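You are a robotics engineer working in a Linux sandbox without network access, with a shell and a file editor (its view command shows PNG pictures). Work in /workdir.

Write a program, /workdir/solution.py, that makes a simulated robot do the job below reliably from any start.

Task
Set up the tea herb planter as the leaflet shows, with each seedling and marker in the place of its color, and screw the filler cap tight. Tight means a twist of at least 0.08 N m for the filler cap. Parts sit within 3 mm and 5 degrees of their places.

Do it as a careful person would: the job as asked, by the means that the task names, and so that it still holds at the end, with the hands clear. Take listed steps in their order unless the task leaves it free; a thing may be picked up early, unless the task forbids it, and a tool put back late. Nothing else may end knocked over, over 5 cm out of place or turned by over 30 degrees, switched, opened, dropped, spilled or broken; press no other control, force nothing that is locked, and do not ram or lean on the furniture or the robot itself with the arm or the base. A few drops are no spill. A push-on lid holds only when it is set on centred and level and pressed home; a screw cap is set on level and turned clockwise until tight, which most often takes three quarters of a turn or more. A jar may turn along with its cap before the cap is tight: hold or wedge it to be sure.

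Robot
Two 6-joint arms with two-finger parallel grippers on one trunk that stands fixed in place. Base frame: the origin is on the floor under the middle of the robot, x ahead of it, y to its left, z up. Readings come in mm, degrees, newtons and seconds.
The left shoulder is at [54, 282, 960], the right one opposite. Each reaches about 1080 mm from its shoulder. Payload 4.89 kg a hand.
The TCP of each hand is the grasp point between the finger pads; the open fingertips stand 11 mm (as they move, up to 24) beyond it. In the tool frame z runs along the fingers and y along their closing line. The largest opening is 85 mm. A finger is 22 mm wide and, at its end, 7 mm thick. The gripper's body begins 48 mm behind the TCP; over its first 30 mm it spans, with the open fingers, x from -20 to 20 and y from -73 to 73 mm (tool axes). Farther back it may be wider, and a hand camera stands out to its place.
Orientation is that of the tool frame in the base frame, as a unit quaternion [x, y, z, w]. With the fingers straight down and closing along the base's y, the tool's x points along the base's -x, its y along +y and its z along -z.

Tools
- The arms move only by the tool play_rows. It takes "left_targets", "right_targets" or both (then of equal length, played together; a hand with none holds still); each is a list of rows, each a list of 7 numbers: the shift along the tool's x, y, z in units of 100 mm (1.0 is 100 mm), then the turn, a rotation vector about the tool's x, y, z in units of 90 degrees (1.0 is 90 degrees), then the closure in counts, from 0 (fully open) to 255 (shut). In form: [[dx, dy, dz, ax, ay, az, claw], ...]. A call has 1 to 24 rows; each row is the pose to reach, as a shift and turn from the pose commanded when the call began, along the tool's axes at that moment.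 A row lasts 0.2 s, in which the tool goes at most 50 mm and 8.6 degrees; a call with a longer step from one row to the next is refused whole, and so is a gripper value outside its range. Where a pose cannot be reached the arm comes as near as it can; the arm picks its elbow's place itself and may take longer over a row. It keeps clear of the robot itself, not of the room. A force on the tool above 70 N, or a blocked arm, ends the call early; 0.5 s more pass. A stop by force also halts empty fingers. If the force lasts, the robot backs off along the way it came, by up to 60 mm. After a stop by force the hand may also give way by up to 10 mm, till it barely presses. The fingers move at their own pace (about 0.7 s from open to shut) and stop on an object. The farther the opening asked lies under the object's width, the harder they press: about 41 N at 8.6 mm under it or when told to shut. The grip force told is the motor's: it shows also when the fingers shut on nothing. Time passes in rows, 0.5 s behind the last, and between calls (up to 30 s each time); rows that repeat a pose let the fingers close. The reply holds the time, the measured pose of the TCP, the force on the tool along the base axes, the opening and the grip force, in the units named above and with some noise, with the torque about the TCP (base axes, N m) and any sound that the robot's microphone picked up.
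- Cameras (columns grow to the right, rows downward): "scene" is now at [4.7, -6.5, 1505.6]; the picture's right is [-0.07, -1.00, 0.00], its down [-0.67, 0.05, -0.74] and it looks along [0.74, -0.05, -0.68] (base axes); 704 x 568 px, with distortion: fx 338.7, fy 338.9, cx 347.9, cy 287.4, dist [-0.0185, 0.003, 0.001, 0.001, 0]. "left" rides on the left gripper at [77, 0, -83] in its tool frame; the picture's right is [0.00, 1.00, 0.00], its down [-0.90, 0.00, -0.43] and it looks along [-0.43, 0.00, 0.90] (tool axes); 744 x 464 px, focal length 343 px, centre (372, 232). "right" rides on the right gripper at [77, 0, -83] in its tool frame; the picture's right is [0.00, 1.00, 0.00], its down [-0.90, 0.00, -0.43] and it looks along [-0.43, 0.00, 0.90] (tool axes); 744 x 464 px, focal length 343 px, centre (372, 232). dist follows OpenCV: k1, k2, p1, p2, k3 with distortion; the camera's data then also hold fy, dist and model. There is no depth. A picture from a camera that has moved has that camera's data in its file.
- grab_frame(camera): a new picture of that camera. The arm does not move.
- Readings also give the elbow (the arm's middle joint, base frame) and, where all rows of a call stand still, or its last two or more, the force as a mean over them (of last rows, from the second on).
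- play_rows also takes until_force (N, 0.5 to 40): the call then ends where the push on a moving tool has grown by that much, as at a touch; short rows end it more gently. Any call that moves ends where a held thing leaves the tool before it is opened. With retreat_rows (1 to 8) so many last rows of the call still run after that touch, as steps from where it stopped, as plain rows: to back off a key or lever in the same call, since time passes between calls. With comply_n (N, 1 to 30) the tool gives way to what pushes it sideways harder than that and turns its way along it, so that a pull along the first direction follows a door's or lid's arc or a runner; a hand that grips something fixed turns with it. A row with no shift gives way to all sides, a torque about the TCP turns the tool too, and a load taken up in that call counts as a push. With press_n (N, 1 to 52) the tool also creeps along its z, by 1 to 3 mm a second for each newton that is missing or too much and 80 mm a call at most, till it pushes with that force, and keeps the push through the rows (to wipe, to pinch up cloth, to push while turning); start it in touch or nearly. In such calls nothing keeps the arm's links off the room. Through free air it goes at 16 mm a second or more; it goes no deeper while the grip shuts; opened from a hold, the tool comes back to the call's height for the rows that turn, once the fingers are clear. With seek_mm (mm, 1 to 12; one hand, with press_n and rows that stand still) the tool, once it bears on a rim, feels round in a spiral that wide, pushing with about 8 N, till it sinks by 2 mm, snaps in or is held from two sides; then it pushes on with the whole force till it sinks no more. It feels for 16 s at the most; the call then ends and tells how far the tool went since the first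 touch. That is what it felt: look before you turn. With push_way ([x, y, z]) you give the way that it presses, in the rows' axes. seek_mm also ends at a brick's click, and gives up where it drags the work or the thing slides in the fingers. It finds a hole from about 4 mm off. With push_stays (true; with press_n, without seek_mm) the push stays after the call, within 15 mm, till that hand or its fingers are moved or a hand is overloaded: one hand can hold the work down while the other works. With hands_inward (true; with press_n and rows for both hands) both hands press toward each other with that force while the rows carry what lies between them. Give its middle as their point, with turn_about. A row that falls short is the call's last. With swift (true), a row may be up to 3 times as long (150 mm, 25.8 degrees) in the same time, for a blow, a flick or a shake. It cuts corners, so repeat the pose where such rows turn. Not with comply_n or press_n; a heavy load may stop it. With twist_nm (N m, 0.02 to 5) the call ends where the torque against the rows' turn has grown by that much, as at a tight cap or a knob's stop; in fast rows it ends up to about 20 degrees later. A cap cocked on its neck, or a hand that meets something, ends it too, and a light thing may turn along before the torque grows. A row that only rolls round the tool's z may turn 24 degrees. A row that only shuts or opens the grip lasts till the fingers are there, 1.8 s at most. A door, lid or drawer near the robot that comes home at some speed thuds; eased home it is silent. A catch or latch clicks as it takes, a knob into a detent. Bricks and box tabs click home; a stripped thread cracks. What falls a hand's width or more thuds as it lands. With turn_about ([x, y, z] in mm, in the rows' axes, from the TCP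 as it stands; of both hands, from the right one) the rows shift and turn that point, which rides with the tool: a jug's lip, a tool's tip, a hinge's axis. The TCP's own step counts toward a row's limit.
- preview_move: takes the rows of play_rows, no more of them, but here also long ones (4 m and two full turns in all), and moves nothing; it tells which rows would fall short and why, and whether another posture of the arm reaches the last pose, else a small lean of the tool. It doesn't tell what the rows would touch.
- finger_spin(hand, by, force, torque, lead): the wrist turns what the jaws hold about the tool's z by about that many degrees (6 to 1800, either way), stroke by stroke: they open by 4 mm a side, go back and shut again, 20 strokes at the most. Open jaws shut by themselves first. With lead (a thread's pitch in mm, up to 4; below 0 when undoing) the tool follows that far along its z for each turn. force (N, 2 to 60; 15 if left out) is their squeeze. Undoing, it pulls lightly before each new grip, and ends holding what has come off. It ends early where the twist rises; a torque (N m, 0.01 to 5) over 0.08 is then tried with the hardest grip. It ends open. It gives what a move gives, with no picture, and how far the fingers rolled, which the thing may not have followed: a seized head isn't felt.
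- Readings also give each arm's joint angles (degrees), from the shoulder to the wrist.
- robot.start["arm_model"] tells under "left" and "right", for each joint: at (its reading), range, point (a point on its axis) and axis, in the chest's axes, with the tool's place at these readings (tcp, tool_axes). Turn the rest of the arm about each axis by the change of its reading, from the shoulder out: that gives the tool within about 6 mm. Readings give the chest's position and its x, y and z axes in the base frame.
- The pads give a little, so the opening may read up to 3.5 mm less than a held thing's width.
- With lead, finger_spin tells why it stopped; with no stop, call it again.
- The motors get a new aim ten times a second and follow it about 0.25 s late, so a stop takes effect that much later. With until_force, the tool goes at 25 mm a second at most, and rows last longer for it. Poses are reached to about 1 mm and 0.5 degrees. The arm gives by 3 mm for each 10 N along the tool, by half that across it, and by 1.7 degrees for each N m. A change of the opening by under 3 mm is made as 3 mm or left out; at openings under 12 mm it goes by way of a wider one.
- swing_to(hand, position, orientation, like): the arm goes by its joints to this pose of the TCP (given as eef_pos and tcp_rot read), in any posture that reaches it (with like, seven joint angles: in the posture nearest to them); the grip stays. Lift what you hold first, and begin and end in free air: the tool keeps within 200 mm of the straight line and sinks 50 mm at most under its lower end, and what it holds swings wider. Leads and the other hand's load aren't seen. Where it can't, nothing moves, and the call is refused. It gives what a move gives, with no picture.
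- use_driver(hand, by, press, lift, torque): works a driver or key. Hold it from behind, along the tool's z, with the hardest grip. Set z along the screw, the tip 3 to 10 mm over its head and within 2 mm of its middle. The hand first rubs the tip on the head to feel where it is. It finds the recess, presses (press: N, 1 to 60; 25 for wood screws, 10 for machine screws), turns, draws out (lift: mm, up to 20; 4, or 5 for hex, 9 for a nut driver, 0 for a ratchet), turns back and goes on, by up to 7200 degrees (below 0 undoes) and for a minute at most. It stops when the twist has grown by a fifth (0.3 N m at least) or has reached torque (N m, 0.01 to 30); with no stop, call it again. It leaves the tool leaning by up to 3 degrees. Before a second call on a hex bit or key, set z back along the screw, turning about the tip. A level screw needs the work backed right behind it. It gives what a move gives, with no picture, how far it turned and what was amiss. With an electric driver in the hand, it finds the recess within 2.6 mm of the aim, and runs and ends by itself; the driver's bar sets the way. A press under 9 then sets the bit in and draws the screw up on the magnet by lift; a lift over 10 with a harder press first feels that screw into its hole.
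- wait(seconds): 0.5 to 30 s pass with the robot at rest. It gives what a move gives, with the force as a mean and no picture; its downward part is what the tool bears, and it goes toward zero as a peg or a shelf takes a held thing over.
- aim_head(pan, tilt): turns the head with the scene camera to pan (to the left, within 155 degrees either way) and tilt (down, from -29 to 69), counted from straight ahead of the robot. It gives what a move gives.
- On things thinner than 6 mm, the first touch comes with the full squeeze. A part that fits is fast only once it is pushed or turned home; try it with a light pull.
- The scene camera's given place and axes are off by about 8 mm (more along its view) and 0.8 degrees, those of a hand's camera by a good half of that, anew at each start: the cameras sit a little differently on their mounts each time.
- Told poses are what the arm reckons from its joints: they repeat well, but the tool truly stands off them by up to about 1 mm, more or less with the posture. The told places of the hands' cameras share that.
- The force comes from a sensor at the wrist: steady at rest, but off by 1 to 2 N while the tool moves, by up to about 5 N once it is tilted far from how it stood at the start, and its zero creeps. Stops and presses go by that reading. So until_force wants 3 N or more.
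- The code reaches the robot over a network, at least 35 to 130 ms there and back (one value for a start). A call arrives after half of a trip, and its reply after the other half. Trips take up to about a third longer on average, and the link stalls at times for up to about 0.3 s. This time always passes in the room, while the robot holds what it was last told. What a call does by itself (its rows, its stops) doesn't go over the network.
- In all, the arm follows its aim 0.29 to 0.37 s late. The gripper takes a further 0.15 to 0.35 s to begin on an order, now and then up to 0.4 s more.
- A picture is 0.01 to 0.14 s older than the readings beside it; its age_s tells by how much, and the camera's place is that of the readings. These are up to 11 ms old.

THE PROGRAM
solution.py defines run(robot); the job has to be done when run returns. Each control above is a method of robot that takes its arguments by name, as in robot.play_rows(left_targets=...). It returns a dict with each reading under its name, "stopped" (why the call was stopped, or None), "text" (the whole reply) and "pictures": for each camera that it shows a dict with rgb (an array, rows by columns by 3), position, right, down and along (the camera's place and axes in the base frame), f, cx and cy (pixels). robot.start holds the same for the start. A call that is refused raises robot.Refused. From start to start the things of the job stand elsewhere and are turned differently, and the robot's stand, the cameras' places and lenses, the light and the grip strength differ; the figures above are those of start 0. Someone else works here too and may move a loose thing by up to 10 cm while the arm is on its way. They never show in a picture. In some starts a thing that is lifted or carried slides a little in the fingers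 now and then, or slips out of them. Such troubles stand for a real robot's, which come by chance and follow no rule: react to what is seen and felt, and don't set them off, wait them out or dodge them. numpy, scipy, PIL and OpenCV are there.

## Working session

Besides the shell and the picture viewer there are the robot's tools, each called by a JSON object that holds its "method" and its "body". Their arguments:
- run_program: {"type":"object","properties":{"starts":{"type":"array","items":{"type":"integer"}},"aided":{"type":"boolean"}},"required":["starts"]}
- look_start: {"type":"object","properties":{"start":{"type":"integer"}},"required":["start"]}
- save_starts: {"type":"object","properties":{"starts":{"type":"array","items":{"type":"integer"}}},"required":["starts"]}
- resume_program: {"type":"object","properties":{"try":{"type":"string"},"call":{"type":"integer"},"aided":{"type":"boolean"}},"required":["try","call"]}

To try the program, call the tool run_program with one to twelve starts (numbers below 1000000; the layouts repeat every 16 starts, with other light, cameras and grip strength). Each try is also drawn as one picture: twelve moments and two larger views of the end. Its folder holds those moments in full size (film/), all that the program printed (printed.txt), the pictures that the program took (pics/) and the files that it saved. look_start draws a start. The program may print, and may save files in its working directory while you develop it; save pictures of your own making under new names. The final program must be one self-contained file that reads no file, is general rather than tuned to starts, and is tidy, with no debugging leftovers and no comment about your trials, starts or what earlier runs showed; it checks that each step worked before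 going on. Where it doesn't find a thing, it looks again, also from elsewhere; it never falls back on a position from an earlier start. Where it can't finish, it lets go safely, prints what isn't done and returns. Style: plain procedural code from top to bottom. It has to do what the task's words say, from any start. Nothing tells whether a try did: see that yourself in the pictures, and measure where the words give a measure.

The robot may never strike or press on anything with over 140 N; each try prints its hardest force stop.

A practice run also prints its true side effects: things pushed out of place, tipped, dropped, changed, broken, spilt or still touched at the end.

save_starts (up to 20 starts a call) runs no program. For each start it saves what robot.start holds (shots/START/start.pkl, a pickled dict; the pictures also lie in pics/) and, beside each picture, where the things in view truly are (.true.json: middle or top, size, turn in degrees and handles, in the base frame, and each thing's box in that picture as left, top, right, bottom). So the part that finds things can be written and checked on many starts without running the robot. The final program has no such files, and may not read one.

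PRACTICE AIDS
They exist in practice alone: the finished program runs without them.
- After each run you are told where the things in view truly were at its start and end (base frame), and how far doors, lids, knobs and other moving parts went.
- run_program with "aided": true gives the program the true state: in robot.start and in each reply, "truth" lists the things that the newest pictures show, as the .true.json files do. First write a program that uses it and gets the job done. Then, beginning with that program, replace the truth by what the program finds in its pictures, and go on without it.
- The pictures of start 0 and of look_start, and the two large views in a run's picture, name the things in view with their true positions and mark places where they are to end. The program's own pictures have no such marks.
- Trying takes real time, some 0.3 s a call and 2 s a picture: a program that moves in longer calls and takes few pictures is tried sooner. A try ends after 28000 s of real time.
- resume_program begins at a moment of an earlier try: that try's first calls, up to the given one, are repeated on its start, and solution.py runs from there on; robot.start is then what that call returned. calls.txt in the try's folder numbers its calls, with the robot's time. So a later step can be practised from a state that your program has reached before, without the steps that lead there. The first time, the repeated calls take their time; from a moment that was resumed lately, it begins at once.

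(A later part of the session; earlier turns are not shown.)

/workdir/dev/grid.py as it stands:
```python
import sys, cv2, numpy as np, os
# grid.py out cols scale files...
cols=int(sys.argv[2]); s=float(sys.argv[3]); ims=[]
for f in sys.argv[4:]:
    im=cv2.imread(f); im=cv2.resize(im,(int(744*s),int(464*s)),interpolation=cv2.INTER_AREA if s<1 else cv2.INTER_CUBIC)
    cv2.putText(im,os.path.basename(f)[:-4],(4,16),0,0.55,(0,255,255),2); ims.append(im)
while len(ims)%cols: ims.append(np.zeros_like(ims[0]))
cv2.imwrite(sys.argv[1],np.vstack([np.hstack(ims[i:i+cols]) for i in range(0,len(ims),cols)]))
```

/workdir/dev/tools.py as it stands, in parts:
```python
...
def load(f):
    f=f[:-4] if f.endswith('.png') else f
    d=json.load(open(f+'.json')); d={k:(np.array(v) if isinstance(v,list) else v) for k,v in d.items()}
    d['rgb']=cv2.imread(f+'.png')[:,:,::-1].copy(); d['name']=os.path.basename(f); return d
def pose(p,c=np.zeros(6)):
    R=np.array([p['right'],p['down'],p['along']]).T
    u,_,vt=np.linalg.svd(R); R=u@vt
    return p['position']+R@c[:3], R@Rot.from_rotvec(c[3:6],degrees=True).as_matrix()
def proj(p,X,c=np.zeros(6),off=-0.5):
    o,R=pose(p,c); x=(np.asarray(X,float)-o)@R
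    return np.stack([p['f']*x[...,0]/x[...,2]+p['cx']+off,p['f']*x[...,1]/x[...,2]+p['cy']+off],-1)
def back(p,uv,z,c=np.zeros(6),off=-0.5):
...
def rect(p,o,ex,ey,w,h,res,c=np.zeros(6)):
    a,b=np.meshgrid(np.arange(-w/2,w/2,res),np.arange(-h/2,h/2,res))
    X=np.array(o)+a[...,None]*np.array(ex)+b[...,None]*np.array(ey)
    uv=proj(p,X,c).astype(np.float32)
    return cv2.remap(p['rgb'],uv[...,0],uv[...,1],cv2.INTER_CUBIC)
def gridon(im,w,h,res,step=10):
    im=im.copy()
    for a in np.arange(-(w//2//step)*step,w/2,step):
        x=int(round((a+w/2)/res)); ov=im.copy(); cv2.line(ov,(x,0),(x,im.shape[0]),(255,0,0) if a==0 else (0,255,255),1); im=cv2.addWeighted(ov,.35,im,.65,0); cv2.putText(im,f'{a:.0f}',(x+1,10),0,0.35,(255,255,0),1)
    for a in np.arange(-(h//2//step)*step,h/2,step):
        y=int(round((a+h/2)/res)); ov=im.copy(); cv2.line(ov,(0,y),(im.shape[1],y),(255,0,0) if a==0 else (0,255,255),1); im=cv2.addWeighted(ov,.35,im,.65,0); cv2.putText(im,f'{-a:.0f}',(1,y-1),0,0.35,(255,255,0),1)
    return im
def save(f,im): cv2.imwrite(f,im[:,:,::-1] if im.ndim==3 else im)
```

```bash
cd /workdir; grep -E "^grip|^left p" runs/004_start0/printed.txt | cut -c1-135 | sed 's/ q \[[^]]*\]//; s/ T \[[^]]*\]//' | grep -v "stop stop" | head -17; P=runs/004_start0/pics; ls $P/*.png | xargs -n1 basename | tr '\n' ' '; python3 dev/grid.py v/a.png 2 1.1 $(ls $P/*.png | tail -8)
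```

```text
grip 0 left p [719.3, 470.9, 790.8] F [-0.3, -0.4, -0.3] w 85.1 gf 0.0 stop None [
left p [718.9, 470.8, 750.9] F [0.0, -0.4, 0.6] w 85.1 gf 0.2 stop None
grip 60 left p [720.7, 469.9, 790.0] F [0.2, -0.3, -0.3] w 65.1 gf 0.1 stop None []
left p [720.5, 470.7, 758.0] F [0.2, -0.2, 0.7] w 65.1 gf 0.2 stop None
grip 100 left p [719.5, 469.3, 789.6] F [-0.4, -0.6, -0.6] w 52.4 gf 0.0 stop Non
left p [719.8, 469.9, 760.9] F [-0.1, -0.6, 0.5] w 52.4 gf 0.0 stop None
grip 140 left p [719.3, 469.4, 789.4] F [-0.1, -0.4, -0.4] w 38.5 gf 0.0 stop None 
left p [719.7, 469.9, 762.9] F [-0.1, -0.2, -0.1] w 38.5 gf 0.0 stop None
grip 180 left p [720.2, 469.8, 789.7] F [0.2, -0.5, -0.2] w 25.3 gf 0.1 stop None []
left p [720.3, 469.5, 764.1] F [-0.2, 0.0, 0.4] w 25.3 gf 0.1 stop None
grip 220 left p [720.0, 470.4, 789.6] F [0.1, -0.7, -0.3] w 11.2 gf 0.1 stop None []
left p [719.9, 470.2, 764.4] F [-0.1, -0.6, 0.5] w 11.2 gf 0.1 stop None
grip 245 left p [719.8, 470.7, 790.2] F [-0.1, -0.2, -0.4] w 2.9 gf 0.0 stop None []
left p [720.0, 470.5, 764.2] F [0.2, -0.7, 0.3] w 2.9 gf 0.1 stop None
grip 255 left p [719.6, 469.5, 789.7] F [0.1, -0.4, -0.4] w 0.0 gf 33.5 stop None []
left p [720.0, 469.7, 764.0] F [0.0, -0.6, 0.0] w 0.0 gf 33.0 stop None
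grip 0 left p [719.9, 469.8, 789.7] F [-0.2, -0.8, -0.3] w 85.1 gf 0.1 stop None []
000_left.png 000_right.png 000_scene.png 003_left.png 006_left.png 008_left.png 011_left.png 014_left.png 016_left.png 020_right.png 022_right.png 025_right.png 027_right.png 030_right.png 032_right.png 037_left.png 044_left.png 051_left.png 058_left.png 065_left.png 072_left.png 079_left.png 086_left.png 097_right.png 101_right.png 105_right.png 108_left.png 110_left.png 118_left.png 127_left.png 129_left.png 
```

View /workdir/v/a.png

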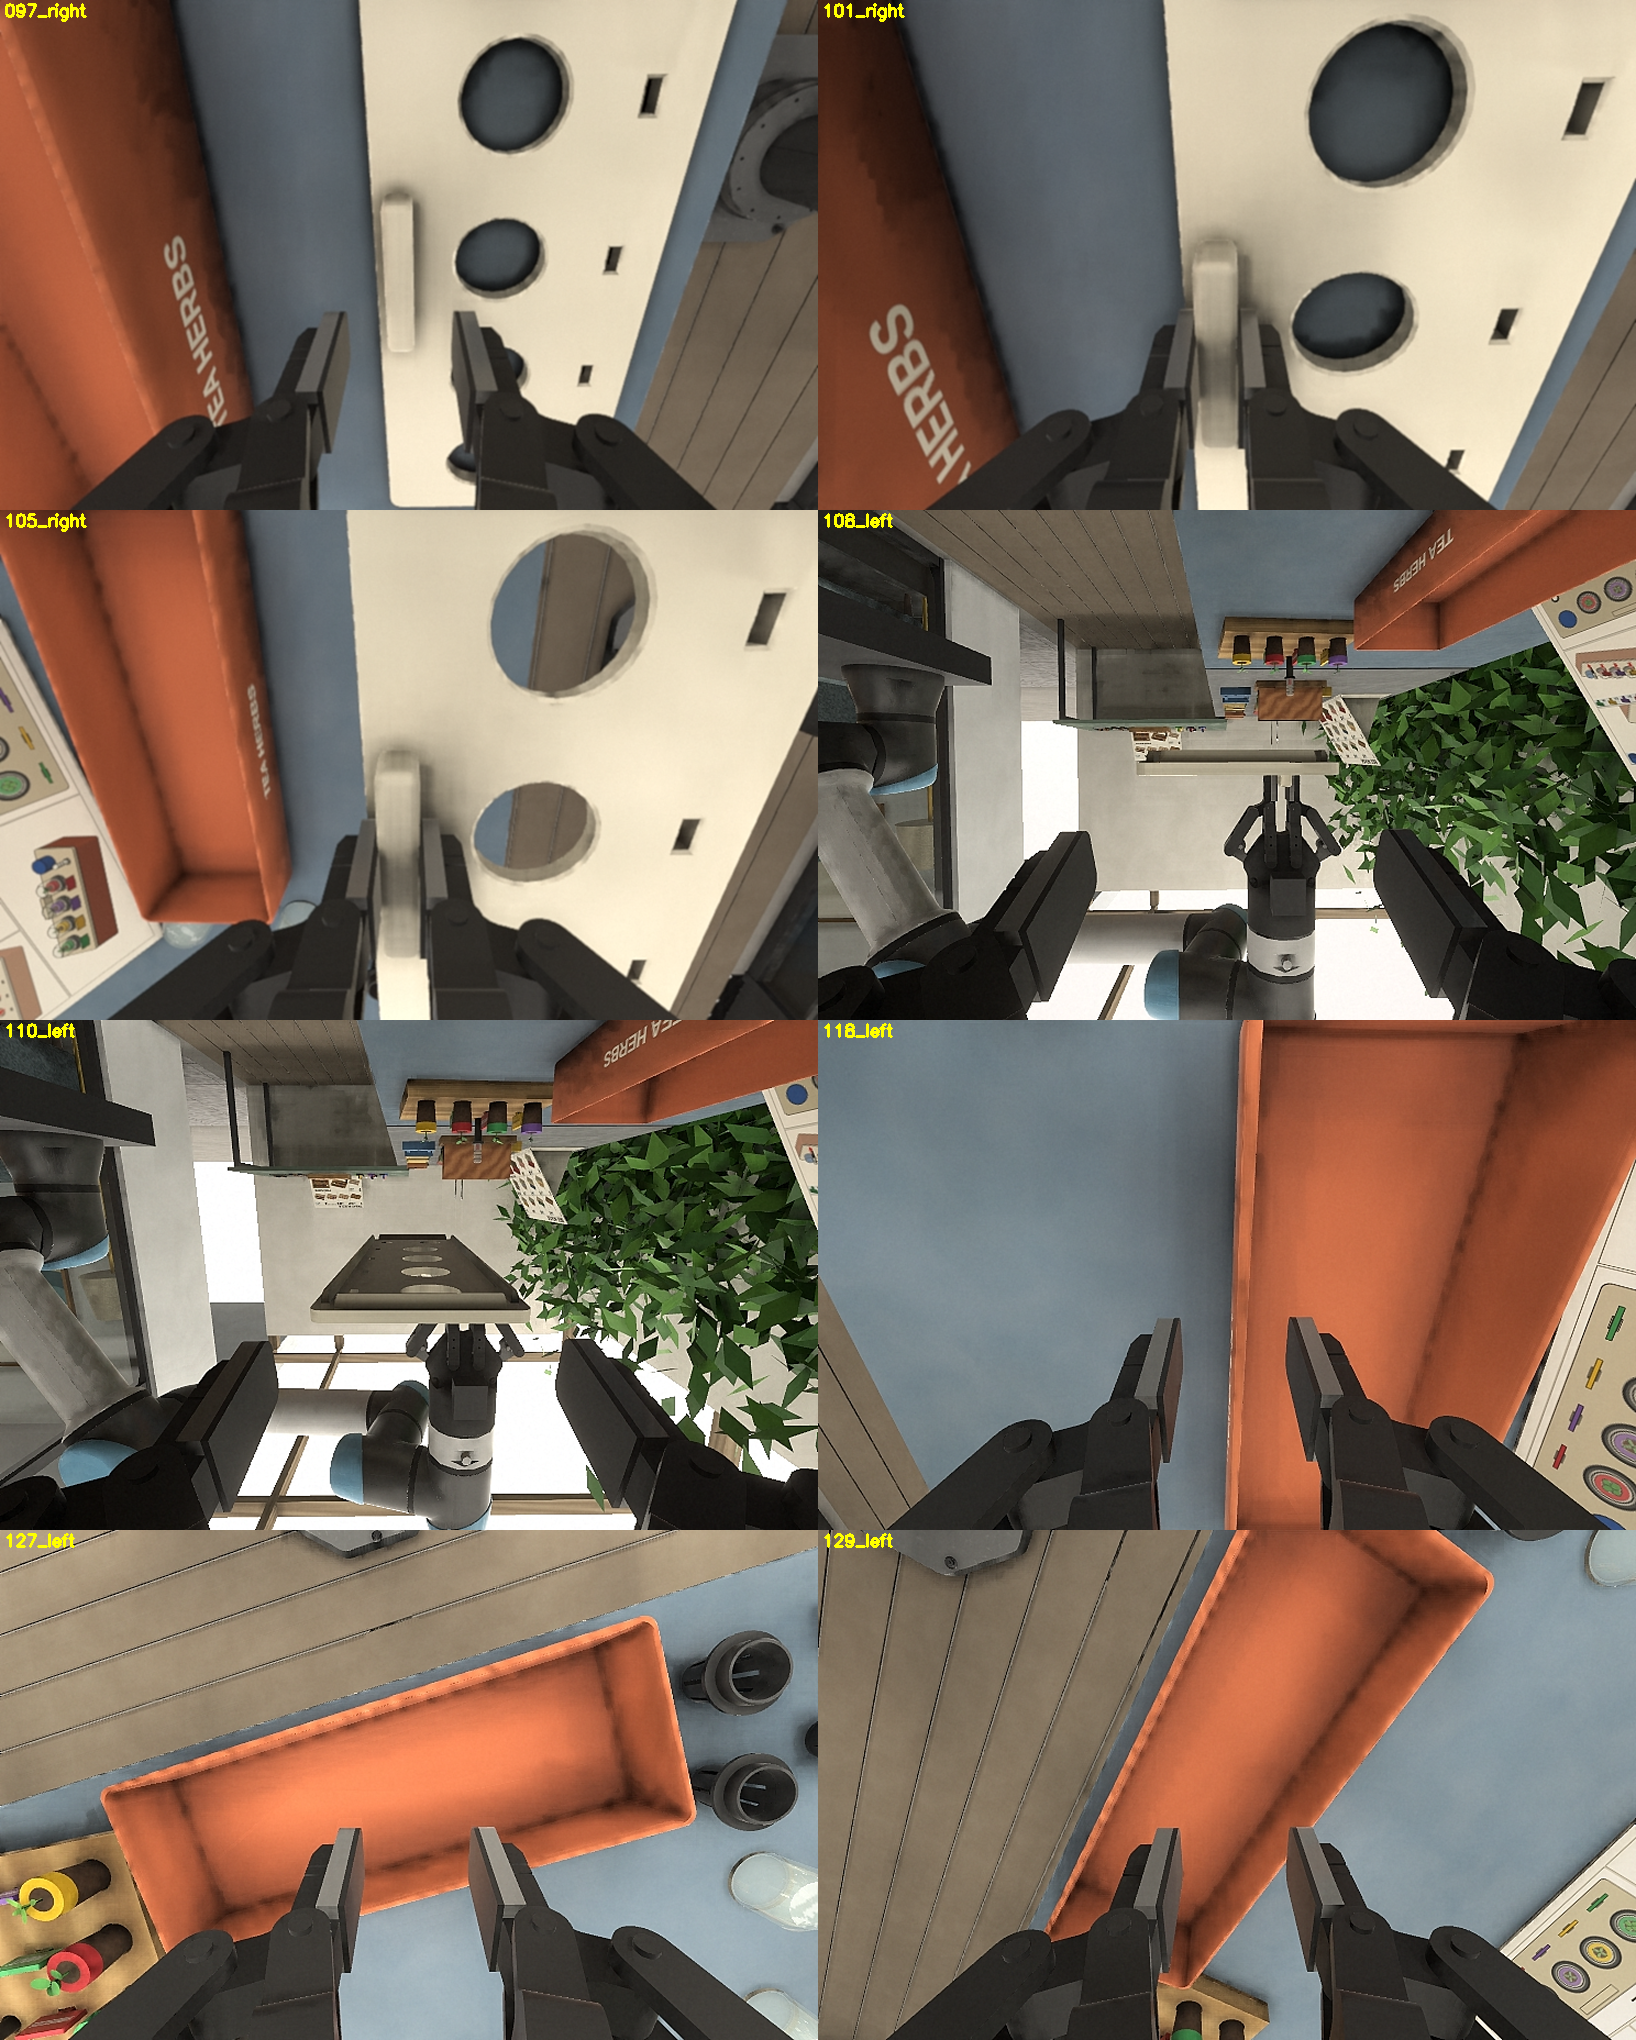

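```bash
cd /workdir; cat >> dev/tools.py <<'E'

def samp(img,uv):
    uv=np.asarray(uv,np.float32); sh=uv.shape[:-1]
    from scipy.ndimage import map_coordinates
    if img.ndim==2: return map_coordinates(img,[uv[...,1],uv[...,0]],order=1,mode='nearest')
    return np.stack([map_coordinates(img[...,k],[uv[...,1],uv[...,0]],order=1,mode='nearest') for k in range(img.shape[2])],-1)
def circle(cx,cy,z,r,n=32,sign=1):
    a=np.arange(n)*2*np.pi/n; N=np.stack([np.cos(a),np.sin(a),0*a],1)
    return np.array([cx,cy,z])+r*N, sign*N
def line(a,b,N,n):
    t=(np.arange(n)+.5)[:,None]/n
    return np.array(a)+(np.array(b)-np.array(a))*t, np.tile(np.array(N,float),(n,1))
def box(cx,cy,z,hx,hy,nx,ny,cut=0,sign=1):
    L=[line([cx-hx+cut,cy+s*hy,z],[cx+hx-cut,cy+s*hy,z],[0,s*sign,0],nx) for s in(-1,1)]+[line([cx+s*hx,cy-hy+cut,z],[cx+s*hx,cy+hy-cut,z],[s*sign,0,0],ny) for s in(-1,1)]
    return cat(L)
def cat(L): return np.vstack([l[0] for l in L]),np.vstack([l[1] for l in L])
def imnormals(p,X,N,c):
    T=np.cross([0,0,1],N); uv=proj(p,X,c); t=proj(p,X+.1*T,c)-uv; n=np.stack([t[:,1],-t[:,0]],1); n/=np.linalg.norm(n,axis=1)[:,None]
    n*=np.sign(((proj(p,X+.1*N,c)-uv)*n).sum(1))[:,None]
    return uv,n
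def fingers_mask(p,uv):
    return (uv[:,0]>4)&(uv[:,0]<740)&(uv[:,1]>4)&(uv[:,1]<285)
def show(p,X,c,f,s=2,pts=None,crop=None):
    im=cv2.resize(p['rgb'],None,fx=s,fy=s,interpolation=cv2.INTER_CUBIC)
    for u,v in (proj(p,X,c)+.5)*s-.5:
        if abs(u)<1e4 and abs(v)<1e4: cv2.circle(im,(int(round(u*16)),int(round(v*16))),16,(255,0,0),-1,cv2.LINE_AA,4)
    if pts is not None:
        for u,v in (pts+.5)*s-.5: cv2.circle(im,(int(round(u*16)),int(round(v*16))),16,(0,255,0),-1,cv2.LINE_AA,4)
    if crop: im=im[int(crop[1]*s):int(crop[3]*s),int(crop[0]*s):int(crop[2]*s)]
    if f: save(f,im)
    return im
E
cat > dev/m2.py <<'E'
import sys; sys.path.insert(0,'dev')
from tools import *
P='runs/004_start0/pics/'
pics=[load(P+n) for n in '003_left 006_left 008_left 011_left 014_left 016_left 020_right 022_right 025_right 027_right 030_right 032_right'.split()]
# deck frame: x = back (away from robot), y = left
names='x y z yaw hx hy h0 h1 h2 h3 hv hr sv shx shy gx gy gr'.split()
g0=np.array([746,-75,756,1,65,180,134,66,-2,-70,8,20.5,-44,3,7.5,-36,-138,8.])
def model(g):
    d=dict(zip(names,g)); L=[box(0,0,0,d['hx'],d['hy'],10,30,10)]
    for k in range(4):
        L.append(circle(d['hv'],d[f'h{k}'],0,d['hr'],24,-1)); L.append(box(d['sv'],d[f'h{k}'],0,d['shx'],d['shy'],1,4,2,-1))
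    L.append(circle(d['gx'],d['gy'],0,d['gr'],12,-1))
    X,N=cat(L); R=Rot.from_euler('z',d['yaw'],degrees=True)
    return R.apply(X)+g[:3],R.apply(N)
q=np.r_[g0,np.zeros(12)]
def cof(p,q): return q[18:24] if 'left' in p['name'] else q[24:30]
for reach in (12,8,4,3,2.5,2.5):
    obs=[]
    X,N=model(q[:18])
    for p in pics:
        c=cof(p,q); uv,n=imnormals(p,X,N,c); g=p['rgb'].astype(np.float32).min(2)
        s=np.arange(-reach,reach+.01,.25); pr=samp(g,uv[:,None]+n[:,None]*s[None,:,None]-n[:,None]*.5)-samp(g,uv[:,None]+n[:,None]*s[None,:,None]+n[:,None]*.5)
        k=pr.argmax(1); 
        o,_=pose(p,c); away=((X-o)*N).sum(1)/np.linalg.norm(X-o,axis=1)
        ok=fingers_mask(p,uv)&(pr.max(1)>12)&(k>0)&(k<len(s)-1)&(away>(-0.0 if reach<5 else -1))
        w=np.clip(pr-pr.max(1,keepdims=True)*.6,0,None)*(abs(s[None]-s[k][:,None])<2); off=(w*s).sum(1)/(w.sum(1)+1e-9)
        obs.append((p,ok,uv+n*off[:,None],n))
    def res(q):
        X,N=model(q[:18]); r=[((proj(p,X[ok],cof(p,q))-t[ok])*n[ok]).sum(1) for p,ok,t,n in obs]
        return np.r_[np.concatenate(r),(q[4:18]-g0[4:])*(5 if reach>5 else .01)]
    sol=least_squares(res,q,loss='soft_l1',f_scale=.3); q=sol.x
    print(reach,len(sol.fun),np.round(np.median(abs(sol.fun)),3))
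print(dict(zip(names,np.round(q[:18],2).tolist())),np.round(q[18:24],2),np.round(q[24:],2))
X,N=model(q[:18])
for p,ok,t,n in obs:
    r=((proj(p,X[ok],cof(p,q))-t[ok])*n[ok]).sum(1); print(p['name'],ok.sum(),np.round([r.mean(),np.median(abs(r))],2),end='; ')
np.save('dev/cal0.npy',q[18:])
a=rect(pics[1],q[:3],Rot.from_euler('z',q[3],degrees=True).apply([0,-1,0]),Rot.from_euler('z',q[3],degrees=True).apply([-1,0,0]),400,170,0.25,q[18:24])
b=rect(pics[7],q[:3]+[0,0,12],Rot.from_euler('z',q[3],degrees=True).apply([0,-1,0]),Rot.from_euler('z',q[3],degrees=True).apply([-1,0,0]),400,170,0.25,q[24:])
save('v/a.png',np.vstack([gridon(a,400,170,0.25),gridon(b,400,170,0.25)]))
E
python3 dev/m2.py
```

```text
12 1900 0.445
8 1927 0.396
4 1028 0.252
3 1024 0.254
2.5 1014 0.246
2.5 1016 0.247
{'x': 745.92, 'y': -74.72, 'z': 755.26, 'yaw': -0.56, 'hx': 66.54, 'hy': 183.54, 'h0': 139.42, 'h1': 69.2, 'h2': -0.98, 'h3': -71.13, 'hv': 8.07, 'hr': 21.03, 'sv': -44.76, 'shx': 2.82, 'shy': 6.53, 'gx': -37.42, 'gy': -140.64, 'gr': 7.53} [-0.71  2.83 -0.58  0.36 -0.2   1.61] [ 5.66 -0.93 -3.55  0.46 -0.67  1.57]
003_left 88 [-0.11  0.18]; 006_left 103 [0.1  0.26]; 008_left 81 [0.13 0.2 ]; 011_left 76 [0.09 0.29]; 014_left 77 [0.05 0.18]; 016_left 90 [0.1  0.58]; 020_right 88 [-0.11  0.23]; 022_right 111 [-0.11  0.41]; 025_right 60 [0.03 0.16]; 027_right 81 [-0.09  0.15]; 030_right 67 [-0.08  0.29]; 032_right 80 [-0.02  0.53]; 
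```

View /workdir/v/a.png

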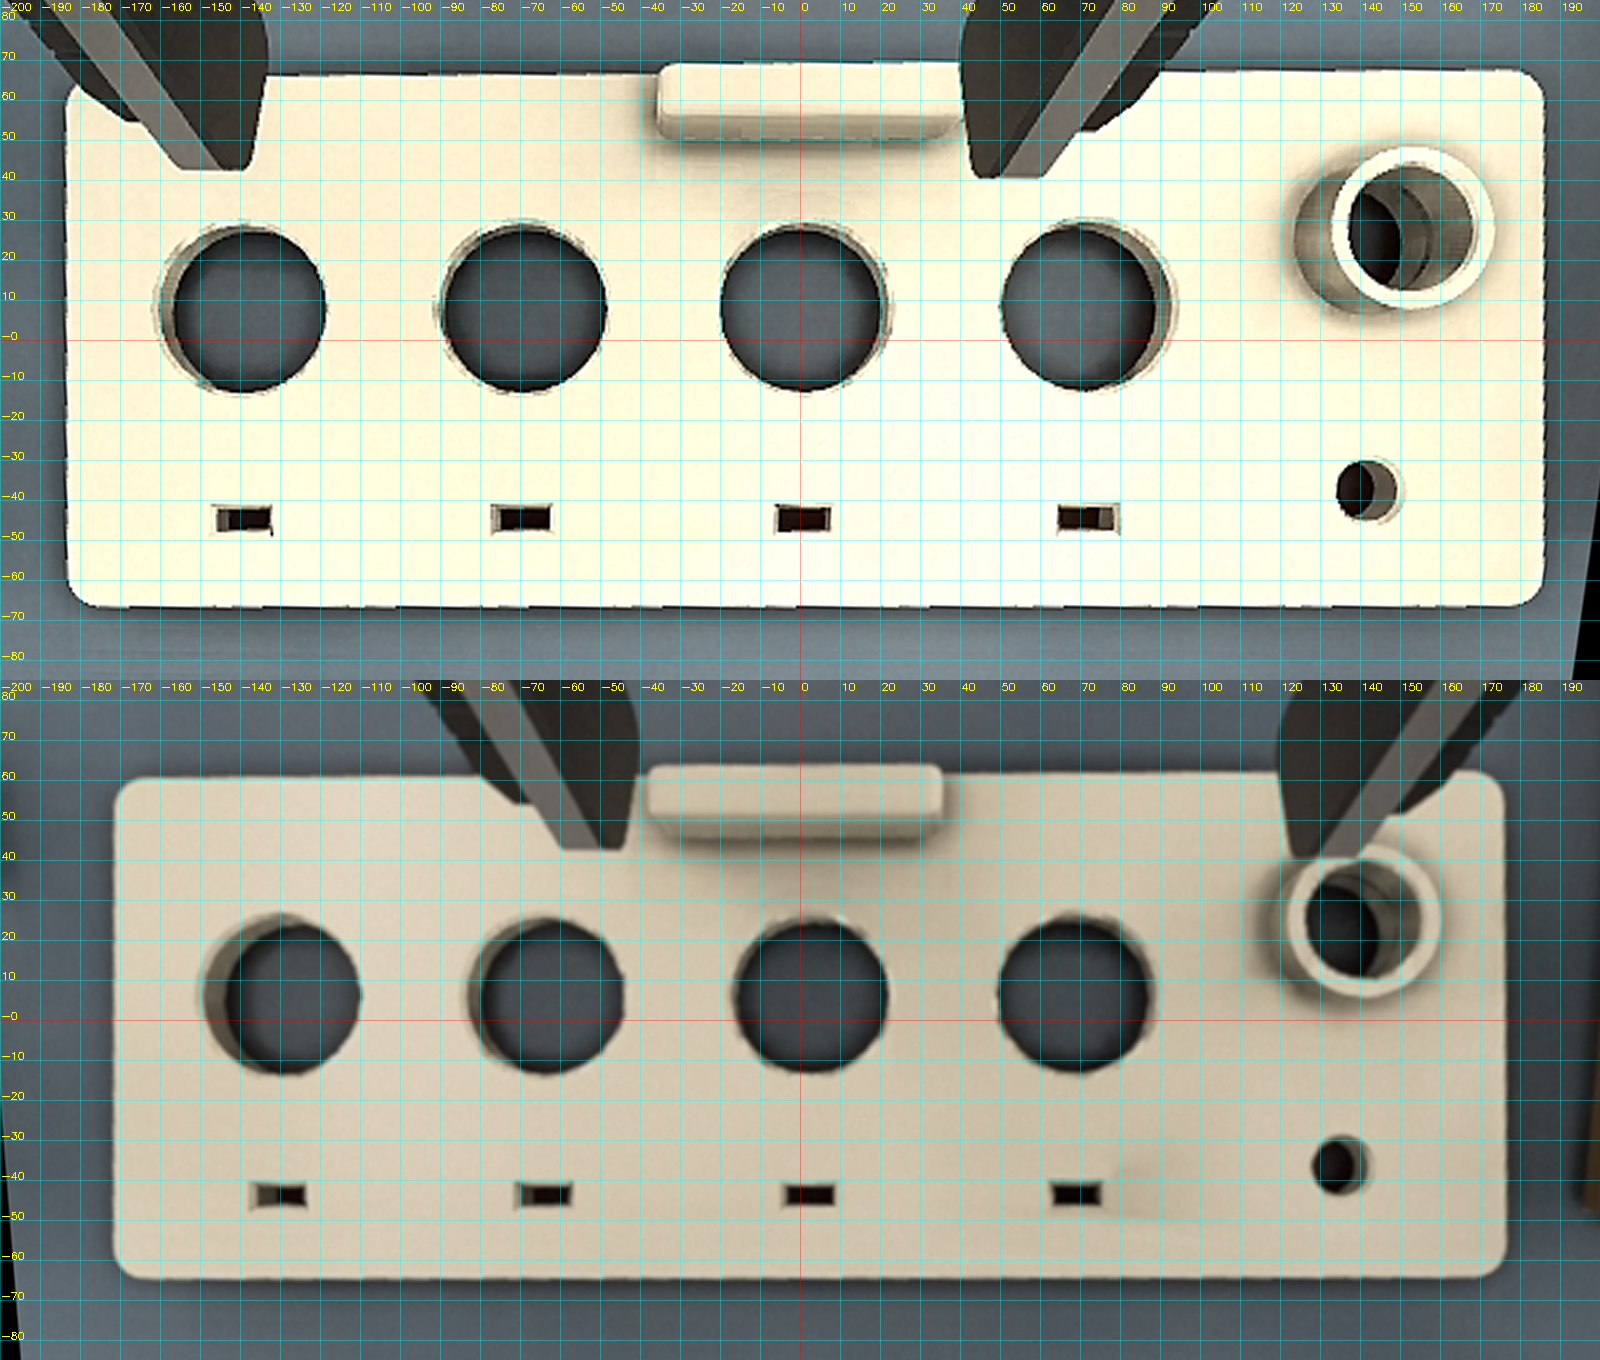

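```bash
cd /workdir; python3 - <<'E'
import re
s=open('dev/tools.py').read()
s=s.replace("""    return np.stack([p['f']*x[...,0]/x[...,2]+p['cx']+off,p['f']*x[...,1]/x[...,2]+p['cy']+off],-1)""","""    a=x[...,:2]/x[...,2:]
    if len(c)>6: a=a*(1+c[6]/100+c[7]/100*(a*a).sum(-1,keepdims=True))
    return p['f']*a+[p['cx']+off,p['cy']+off]""")
open('dev/tools.py','w').write(s)
s=open('dev/m2.py').read()
s=s.replace("# deck frame","pics+=[load(P+n) for n in '000_left 000_right 097_right'.split()]+[load('runs/003_start0/pics/'+n) for n in '019_left 022_left 030_right 033_right 035_right 037_right 040_right 042_right'.split()]\nLENS=float(sys.argv[1])\n# deck frame")
s=s.replace("np.zeros(12)]","np.zeros(16)]").replace("q[18:24] if","q[18:26] if").replace("q[24:30]","q[26:34]").replace("q[18:24]","q[18:26]").replace("q[24:]","q[26:]")
s=s.replace("(5 if reach>5 else .01)]","(5 if reach>5 else .01),q[[24,25,32,33]]*(LENS if reach<5 else 100)]").replace("loss='soft_l1',f_scale=.3","loss='soft_l1',f_scale=.3")
s=s.replace("(12,8,4,3,2.5,2.5)","(12,8,6,4,3,2.5,2.5)")
open('dev/m2.py','w').write(s)
E
python3 dev/m2.py 1000; echo; python3 dev/m2.py 0.01
```

```text
12 3238 0.505
8 3258 0.443
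6 3242 0.438
4 1700 0.266
3 1625 0.229
2.5 1587 0.227
2.5 1582 0.223
{'x': 744.9, 'y': -75.24, 'z': 754.77, 'yaw': 0.83, 'hx': 65.41, 'hy': 180.66, 'h0': 136.82, 'h1': 67.76, 'h2': -1.06, 'h3': -70.02, 'hv': 7.98, 'hr': 20.62, 'sv': -43.89, 'shx': 2.74, 'shy': 6.43, 'gx': -36.84, 'gy': -138.13, 'gr': 7.31} [-4.99  1.84  3.18  0.6   0.46  0.36 -0.    0.  ] [ 3.21 -1.93  1.05  0.29 -0.15  0.34  0.   -0.  ]
003_left 88 [-0.09  0.23]; 006_left 111 [-0.04  0.27]; 008_left 52 [0.1  0.45]; 011_left 15 [-0.09  1.59]; 014_left 20 [0.75 1.19]; 016_left 90 [0.25 0.25]; 020_right 88 [-0.14  0.2 ]; 022_right 112 [-0.06  0.17]; 025_right 60 [0.11 0.24]; 027_right 80 [-0.04  0.14]; 030_right 67 [-0.01  0.2 ]; 032_right 91 [-0.06  0.2 ]; 000_left 95 [0.07 0.17]; 000_right 82 [-0.13  0.18]; 097_right 50 [-0.03  0.25]; 019_left 43 [-0.22  0.32]; 022_left 33 [0.54 0.55]; 030_right 103 [-0.19  0.39]; 033_right 90 [-0.02  0.22]; 035_right 112 [0.03 0.14]; 037_right 56 [0.18 0.2 ]; 040_right 26 [-0.13  0.27]; 042_right 0 [nan nan]; 
12 3238 0.505
8 3258 0.443
6 3242 0.438
4 1700 0.262
3 1625 0.227
2.5 1585 0.217
2.5 1583 0.215
{'x': 744.92, 'y': -75.19, 'z': 754.75, 'yaw': 0.83, 'hx': 65.41, 'hy': 180.63, 'h0': 136.73, 'h1': 67.65, 'h2': -1.16, 'h3': -70.09, 'hv': 7.98, 'hr': 20.6, 'sv': -43.88, 'shx': 2.75, 'shy': 6.41, 'gx': -36.81, 'gy': -138.12, 'gr': 7.32} [-5.23  1.83  4.37  0.59  0.5   0.37 -0.63  0.33] [ 3.12 -1.97  0.77  0.28 -0.13  0.35  0.18 -0.06]
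003_left 88 [-0.1   0.23]; 006_left 111 [0.02 0.26]; 008_left 53 [0.07 0.39]; 011_left 15 [-0.15  1.61]; 014_left 23 [1.18 1.26]; 016_left 90 [0.25 0.28]; 020_right 88 [-0.13  0.21]; 022_right 112 [-0.07  0.18]; 025_right 60 [0.1  0.22]; 027_right 80 [-0.02  0.14]; 030_right 67 [-0.03  0.19]; 032_right 91 [-0.06  0.2 ]; 000_left 95 [0.03 0.18]; 000_right 82 [-0.11  0.14]; 097_right 50 [-0.07  0.26]; 019_left 43 [-0.08  0.3 ]; 022_left 30 [0.57 0.39]; 030_right 103 [-0.16  0.39]; 033_right 90 [-0.01  0.19]; 035_right 112 [0.04 0.14]; 037_right 56 [0.19 0.18]; 040_right 26 [-0.17  0.3 ]; 042_right 0 [nan nan]; /workdir/dev/m2.py:38: RuntimeWarning: Mean of empty slice.
  r=((proj(p,X[ok],cof(p,q))-t[ok])*n[ok]).sum(1); print(p['name'],ok.sum(),np.round([r.mean(),np.median(abs(r))],2),end='; ')
numpy/_core/_methods.py:144: RuntimeWarning: invalid value encountered in scalar divide
  ret = ret.dtype.type(ret / rcount)
numpy/_core/fromnumeric.py:3860: RuntimeWarning: Mean of empty slice.
  return _methods._mean(a, axis=axis, dtype=dtype,
/workdir/dev/m2.py:38: RuntimeWarning: Mean of empty slice.
  r=((proj(p,X[ok],cof(p,q))-t[ok])*n[ok]).sum(1); print(p['name'],ok.sum(),np.round([r.mean(),np.median(abs(r))],2),end='; ')
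numpy/_core/_methods.py:144: RuntimeWarning: invalid value encountered in scalar divide
  ret = ret.dtype.type(ret / rcount)
numpy/_core/fromnumeric.py:3860: RuntimeWarning: Mean of empty slice.
  return _methods._mean(a, axis=axis, dtype=dtype,
```

```bash
cd /workdir; cat > dev/m2.py <<'E'
import sys,warnings; sys.path.insert(0,'dev'); warnings.simplefilter('ignore')
from tools import *
P='runs/004_start0/pics/'
pics=[load(P+n) for n in '003_left 006_left 008_left 011_left 014_left 016_left 020_right 022_right 025_right 027_right 030_right 032_right'.split()]
pics+=[load(P+n) for n in '000_left 000_right 097_right'.split()]+[load('runs/003_start0/pics/'+n) for n in '019_left 030_right 033_right 035_right 037_right'.split()]
names='x y z yaw hx hy h0 h1 h2 h3 hv hr sv shx shy gx gy gr'.split()
g0=np.array([746,-75,756,1,65,180,137,68,-1,-70,8,20.5,-44,2.8,6.5,-37,-138,7.3])
def model(g):
    d=dict(zip(names,g)); L=[box(0,0,0,d['hx'],d['hy'],10,30,10)]
    for k in range(4):
        L.append(circle(d['hv'],d[f'h{k}'],0,d['hr'],24,-1)); L.append(box(d['sv'],d[f'h{k}'],0,d['shx'],d['shy'],1,4,2,-1))
    L.append(circle(d['gx'],d['gy'],0,d['gr'],12,-1))
    X,N=cat(L); R=Rot.from_euler('z',d['yaw'],degrees=True)
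    return R.apply(X)+g[:3],R.apply(N)
def meas(p,X,N,c,reach):
    uv,n=imnormals(p,X,N,c); g=p['rgb'].astype(np.float32).min(2)
    s=np.arange(-reach,reach+.01,.25); pr=samp(g,uv[:,None]+n[:,None]*s[None,:,None]-n[:,None]*.5)-samp(g,uv[:,None]+n[:,None]*s[None,:,None]+n[:,None]*.5)
    k=pr.argmax(1); o,_=pose(p,c); away=((X-o)*N).sum(1)/np.linalg.norm(X-o,axis=1)
    ok=fingers_mask(p,uv)&(pr.max(1)>12)&(k>0)&(k<len(s)-1)&(away>(0.03 if reach<5 else -1))
    w=np.clip(pr-pr.max(1,keepdims=True)*.6,0,None)*(abs(s[None]-s[k][:,None])<2); off=(w*s).sum(1)/(w.sum(1)+1e-9)
    return ok,uv+n*off[:,None],n
X,N=model(g0); obs=[]
for p in pics:
    c=np.zeros(6)
    for reach in (20,14,8,4,3):
        ok,t,n=meas(p,X,N,c,reach)
        c=least_squares(lambda c:np.r_[((proj(p,X[ok],c)-t[ok])*n[ok]).sum(1),c*[.05,.05,.05,.5,.5,.5]],c,loss='soft_l1',f_scale=.5).x
    obs.append((p,ok,t,n))
for LENS in (1000,.01):
    q=np.r_[g0,np.zeros(16)]
    def cof(p,q): return q[18:26] if 'left' in p['name'] else q[26:34]
    def res(q):
        X,N=model(q[:18]); r=[((proj(p,X[ok],cof(p,q))-t[ok])*n[ok]).sum(1) for p,ok,t,n in obs]
        return np.r_[np.concatenate(r),q[[24,25,32,33]]*LENS]
    sol=least_squares(res,q,loss='soft_l1',f_scale=.3); q=sol.x
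    print(len(sol.fun),np.round(np.median(abs(sol.fun)),3))
    print(dict(zip(names,np.round(q[:18],2).tolist())),np.round(q[18:26],2),np.round(q[26:],2))
    X,N=model(q[:18])
    print([ (p['name'],round(float(np.median(abs(((proj(p,X[ok],cof(p,q))-t[ok])*n[ok]).sum(1)))),2)) for p,ok,t,n in obs])
    if LENS>1: np.save('dev/cal0.npy',q[18:])
E
python3 dev/m2.py
```

```text
1567 0.305
{'x': 745.32, 'y': -74.8, 'z': 754.89, 'yaw': 0.72, 'hx': 65.42, 'hy': 180.78, 'h0': 136.68, 'h1': 67.59, 'h2': -1.21, 'h3': -70.28, 'hv': 7.98, 'hr': 20.65, 'sv': -43.95, 'shx': 2.67, 'shy': 6.47, 'gx': -36.8, 'gy': -138.29, 'gr': 7.29} [-4.45  1.63  3.43  0.4   0.43  0.49 -0.    0.  ] [ 2.73 -1.32  1.08  0.35 -0.03  0.42  0.   -0.  ]
[('003_left', 0.29), ('006_left', 0.35), ('008_left', 0.73), ('011_left', 2.9), ('014_left', 2.24), ('016_left', 0.26), ('020_right', 0.16), ('022_right', 0.3), ('025_right', 0.22), ('027_right', 0.31), ('030_right', 0.74), ('032_right', 0.21), ('000_left', 0.18), ('000_right', 0.19), ('097_right', 0.8), ('019_left', 0.21), ('030_right', 0.47), ('033_right', 0.13), ('035_right', 0.25), ('037_right', 0.21)]
1567 0.29
{'x': 745.34, 'y': -74.73, 'z': 754.86, 'yaw': 0.73, 'hx': 65.41, 'hy': 180.76, 'h0': 136.55, 'h1': 67.45, 'h2': -1.34, 'h3': -70.36, 'hv': 7.97, 'hr': 20.64, 'sv': -43.95, 'shx': 2.68, 'shy': 6.45, 'gx': -36.79, 'gy': -138.31, 'gr': 7.32} [-4.75  1.68  4.7   0.41  0.48  0.49 -0.68  0.28] [ 2.67 -1.49  0.66  0.31 -0.02  0.43  0.33 -0.23]
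[('003_left', 0.24), ('006_left', 0.3), ('008_left', 0.6), ('011_left', 2.9), ('014_left', 2.25), ('016_left', 0.26), ('020_right', 0.16), ('022_right', 0.29), ('025_right', 0.22), ('027_right', 0.27), ('030_right', 0.77), ('032_right', 0.24), ('000_left', 0.2), ('000_right', 0.17), ('097_right', 0.76), ('019_left', 0.17), ('030_right', 0.46), ('033_right', 0.12), ('035_right', 0.24), ('037_right', 0.23)]
```

```bash
cd /workdir; cat >> dev/m2.py <<'E'
for p,ok,t,n in obs:
    c=cof(p,q)
    def r(d):
        Y=Rot.from_euler('z',d[3],degrees=True).apply(X[ok]-q[:3])+q[:3]+d[:3]
        return ((proj(p,Y,c)-t[ok])*n[ok]).sum(1)
    s=least_squares(r,np.zeros(4),loss='soft_l1',f_scale=.3)
    print(p['name'],np.round(s.x,2),np.round(np.median(abs(s.fun)),2),p['age_s'],p['position'],np.round(p['right'],2))
E
python3 dev/m2.py | tail -20
```

```text
003_left [ 0.13 -0.07  0.04 -0.  ] 0.24 0.027 [634.4 -30.2 986.1] [-0.  1.  0.]
006_left [ 0.27 -0.08 -0.1   0.02] 0.21 0.026 [718.7 -30.  980.8] [-0.  1. -0.]
008_left [ 0.21  1.6  -0.63 -0.  ] 0.36 0.044 [709.2  71.6 977. ] [ 0.94  0.34 -0.  ]
011_left [ 2.07 -0.73 -0.1   0.03] 0.25 0.044 [ 692.1 -122.1  976.9] [-0.87  0.5   0.  ]
014_left [ 1.47  2.77 -0.39  0.1 ] 0.24 0.048 [779.5  29.3 991.9] [ 0.87 -0.5  -0.  ]
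016_left [ 0.05  0.19 -0.24 -0.04] 0.21 0.037 [568.1 -29.7 927.4] [-0.  1.  0.]
020_right [ 0.17 -0.11 -0.02  0.05] 0.11 0.042 [ 632.8 -110.1  986.2] [-0.  1.  0.]
022_right [-0.1  -0.22 -0.05  0.06] 0.15 0.031 [ 722.2 -110.8  980.4] [-0.  1.  0.]
025_right [-0.19  0.11 -0.31  0.09] 0.11 0.049 [ 707.4 -211.2  977.6] [-0.94  0.34 -0.  ]
027_right [-0.22 -0.29  0.36  0.09] 0.12 0.049 [690.6 -16.7 977.4] [ 0.86  0.5  -0.  ]
030_right [-0.74  0.04  0.11  0.08] 0.13 0.043 [ 778.3 -168.3  992.7] [-0.86 -0.5  -0.  ]
032_right [-0.49  0.09  0.43 -0.01] 0.18 0.042 [ 566.2 -110.3  927. ] [-0.  1. -0.]
000_left [ 0.06  0.03  0.09 -0.03] 0.17 0.033 [ 550.3  263.  1179.8] [-0.  1.  0.]
000_right [-0.17  0.08  0.42 -0.05] 0.12 0.022 [ 491.4 -212.6 1153.8] [-0.  1.  0.]
097_right [-0.29  0.21  0.47  0.04] 0.29 0.032 [ 797.4 -151.5  912.7] [-1. -0. -0.]
019_left [ 0.01 -0.11 -0.05  0.07] 0.15 0.027 [ 760.1  249.1 1020. ] [ 0.  1. -0.]
030_right [-0.39 -0.42 -0.39  0.05] 0.15 0.029 [ 743.7  -81.2 1021.5] [-0.  1.  0.]
033_right [ 0.13  0.09 -0.16  0.04] 0.11 0.026 [598.3 -73.5 971.7] [ 0.01  1.   -0.  ]
035_right [-0.09 -0.06 -0.26  0.07] 0.13 0.05 [ 778.8  -61.6 1021.9] [0.01 1.   0.  ]
037_right [ 0.24 -0.48  0.45  0.02] 0.14 0.043 [ 807.4 -380.6 1029.7] [ 0.  1. -0.]
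```

```bash
cd /workdir; python3 - <<'E'
s=open('dev/m2.py').read()
s=s[:s.index('for LENS in')]
s+='''
for LENS in (1000,.01):
    q=np.r_[g0,np.zeros(20)]
    def cof(p,q): return q[18:26] if 'left' in p['name'] else q[26:34]
    def res(q,split=False):
        g=q[:18].copy(); XR,N=model(g); g[:4]+=q[34:]; XL,N=model(g)
        r=[((proj(p,(XL if 'left' in p['name'] else XR)[ok],cof(p,q))-t[ok])*n[ok]).sum(1) for p,ok,t,n in obs]
        return r if split else np.r_[np.concatenate(r),q[[24,25,32,33]]*LENS]
    sol=least_squares(res,q,loss='soft_l1',f_scale=.3); q=sol.x
    print(len(sol.fun),np.round(np.median(abs(sol.fun)),3))
    print(dict(zip(names,np.round(q[:18],2).tolist())),np.round(q[18:26],2),np.round(q[26:34],2),np.round(q[34:],2))
    print([round(float(np.median(abs(r))),2) for r in res(q,True)])
    if LENS>1: np.save('dev/cal0.npy',q[18:])
'''
open('dev/m2.py','w').write(s)
E
python3 dev/m2.py
```

```text
1567 0.195
{'x': 744.81, 'y': -75.26, 'z': 755.35, 'yaw': 0.86, 'hx': 65.41, 'hy': 180.65, 'h0': 137.07, 'h1': 68.0, 'h2': -0.98, 'h3': -70.02, 'hv': 7.98, 'hr': 20.77, 'sv': -44.01, 'shx': 2.81, 'shy': 6.53, 'gx': -36.95, 'gy': -138.1, 'gr': 7.39} [-3.32  3.51  3.9   0.53  0.42  0.38  0.    0.  ] [ 3.31 -1.85  0.46  0.29 -0.16  0.32  0.   -0.  ] [ 2.34  1.27 -0.26 -0.03]
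[0.2, 0.23, 0.18, 0.2, 0.13, 0.23, 0.27, 0.18, 0.2, 0.18, 0.13, 0.3, 0.18, 0.16, 0.31, 0.15, 0.32, 0.18, 0.13, 0.16]
1567 0.197
{'x': 744.81, 'y': -75.26, 'z': 755.32, 'yaw': 0.86, 'hx': 65.41, 'hy': 180.63, 'h0': 137.06, 'h1': 68.0, 'h2': -0.99, 'h3': -70.02, 'hv': 7.98, 'hr': 20.77, 'sv': -44.0, 'shx': 2.81, 'shy': 6.52, 'gx': -36.93, 'gy': -138.09, 'gr': 7.39} [-3.08  3.51  3.49  0.53  0.37  0.38  0.12  0.16] [ 3.29 -1.87  0.33  0.29 -0.15  0.32  0.08 -0.01] [ 2.32  1.28 -0.23 -0.04]
[0.21, 0.22, 0.18, 0.2, 0.14, 0.24, 0.27, 0.2, 0.19, 0.17, 0.13, 0.3, 0.16, 0.15, 0.3, 0.13, 0.31, 0.19, 0.13, 0.16]
```

```bash
cd /workdir; cat > dev/m3.py <<'E'
import sys,warnings; sys.path.insert(0,'dev'); warnings.simplefilter('ignore')
from tools import *
q=np.load('dev/cal0.npy'); cl,cr=q[:6],q[8:14]
P='runs/003_start0/pics/'
R=Rot.from_euler('z',-5,degrees=True)
o=np.array([811-1.2,-389.5,0])
ims=[]
for n,z in (('037_right',760),('042_right',760),('040_right',760)):
    ims.append(gridon(rect(load(P+n),o+[0,0,z],R.apply([0,-1,0]),R.apply([-1,0,0]),200,260,.36,cr),200,260,.36))
a=np.hstack(ims)
ims=[]
for n,z in (('026_left',762),('024_left',762),('024_left',740)):
    ims.append(gridon(rect(load(P+n),[900,380,z],[0,-1,0],[-1,0,0],200,100,.36,cl),200,100,.36))
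save('v/a.png',np.vstack([a,np.hstack(ims)]))
E
python3 dev/m3.py
```

```text
(no output)
```

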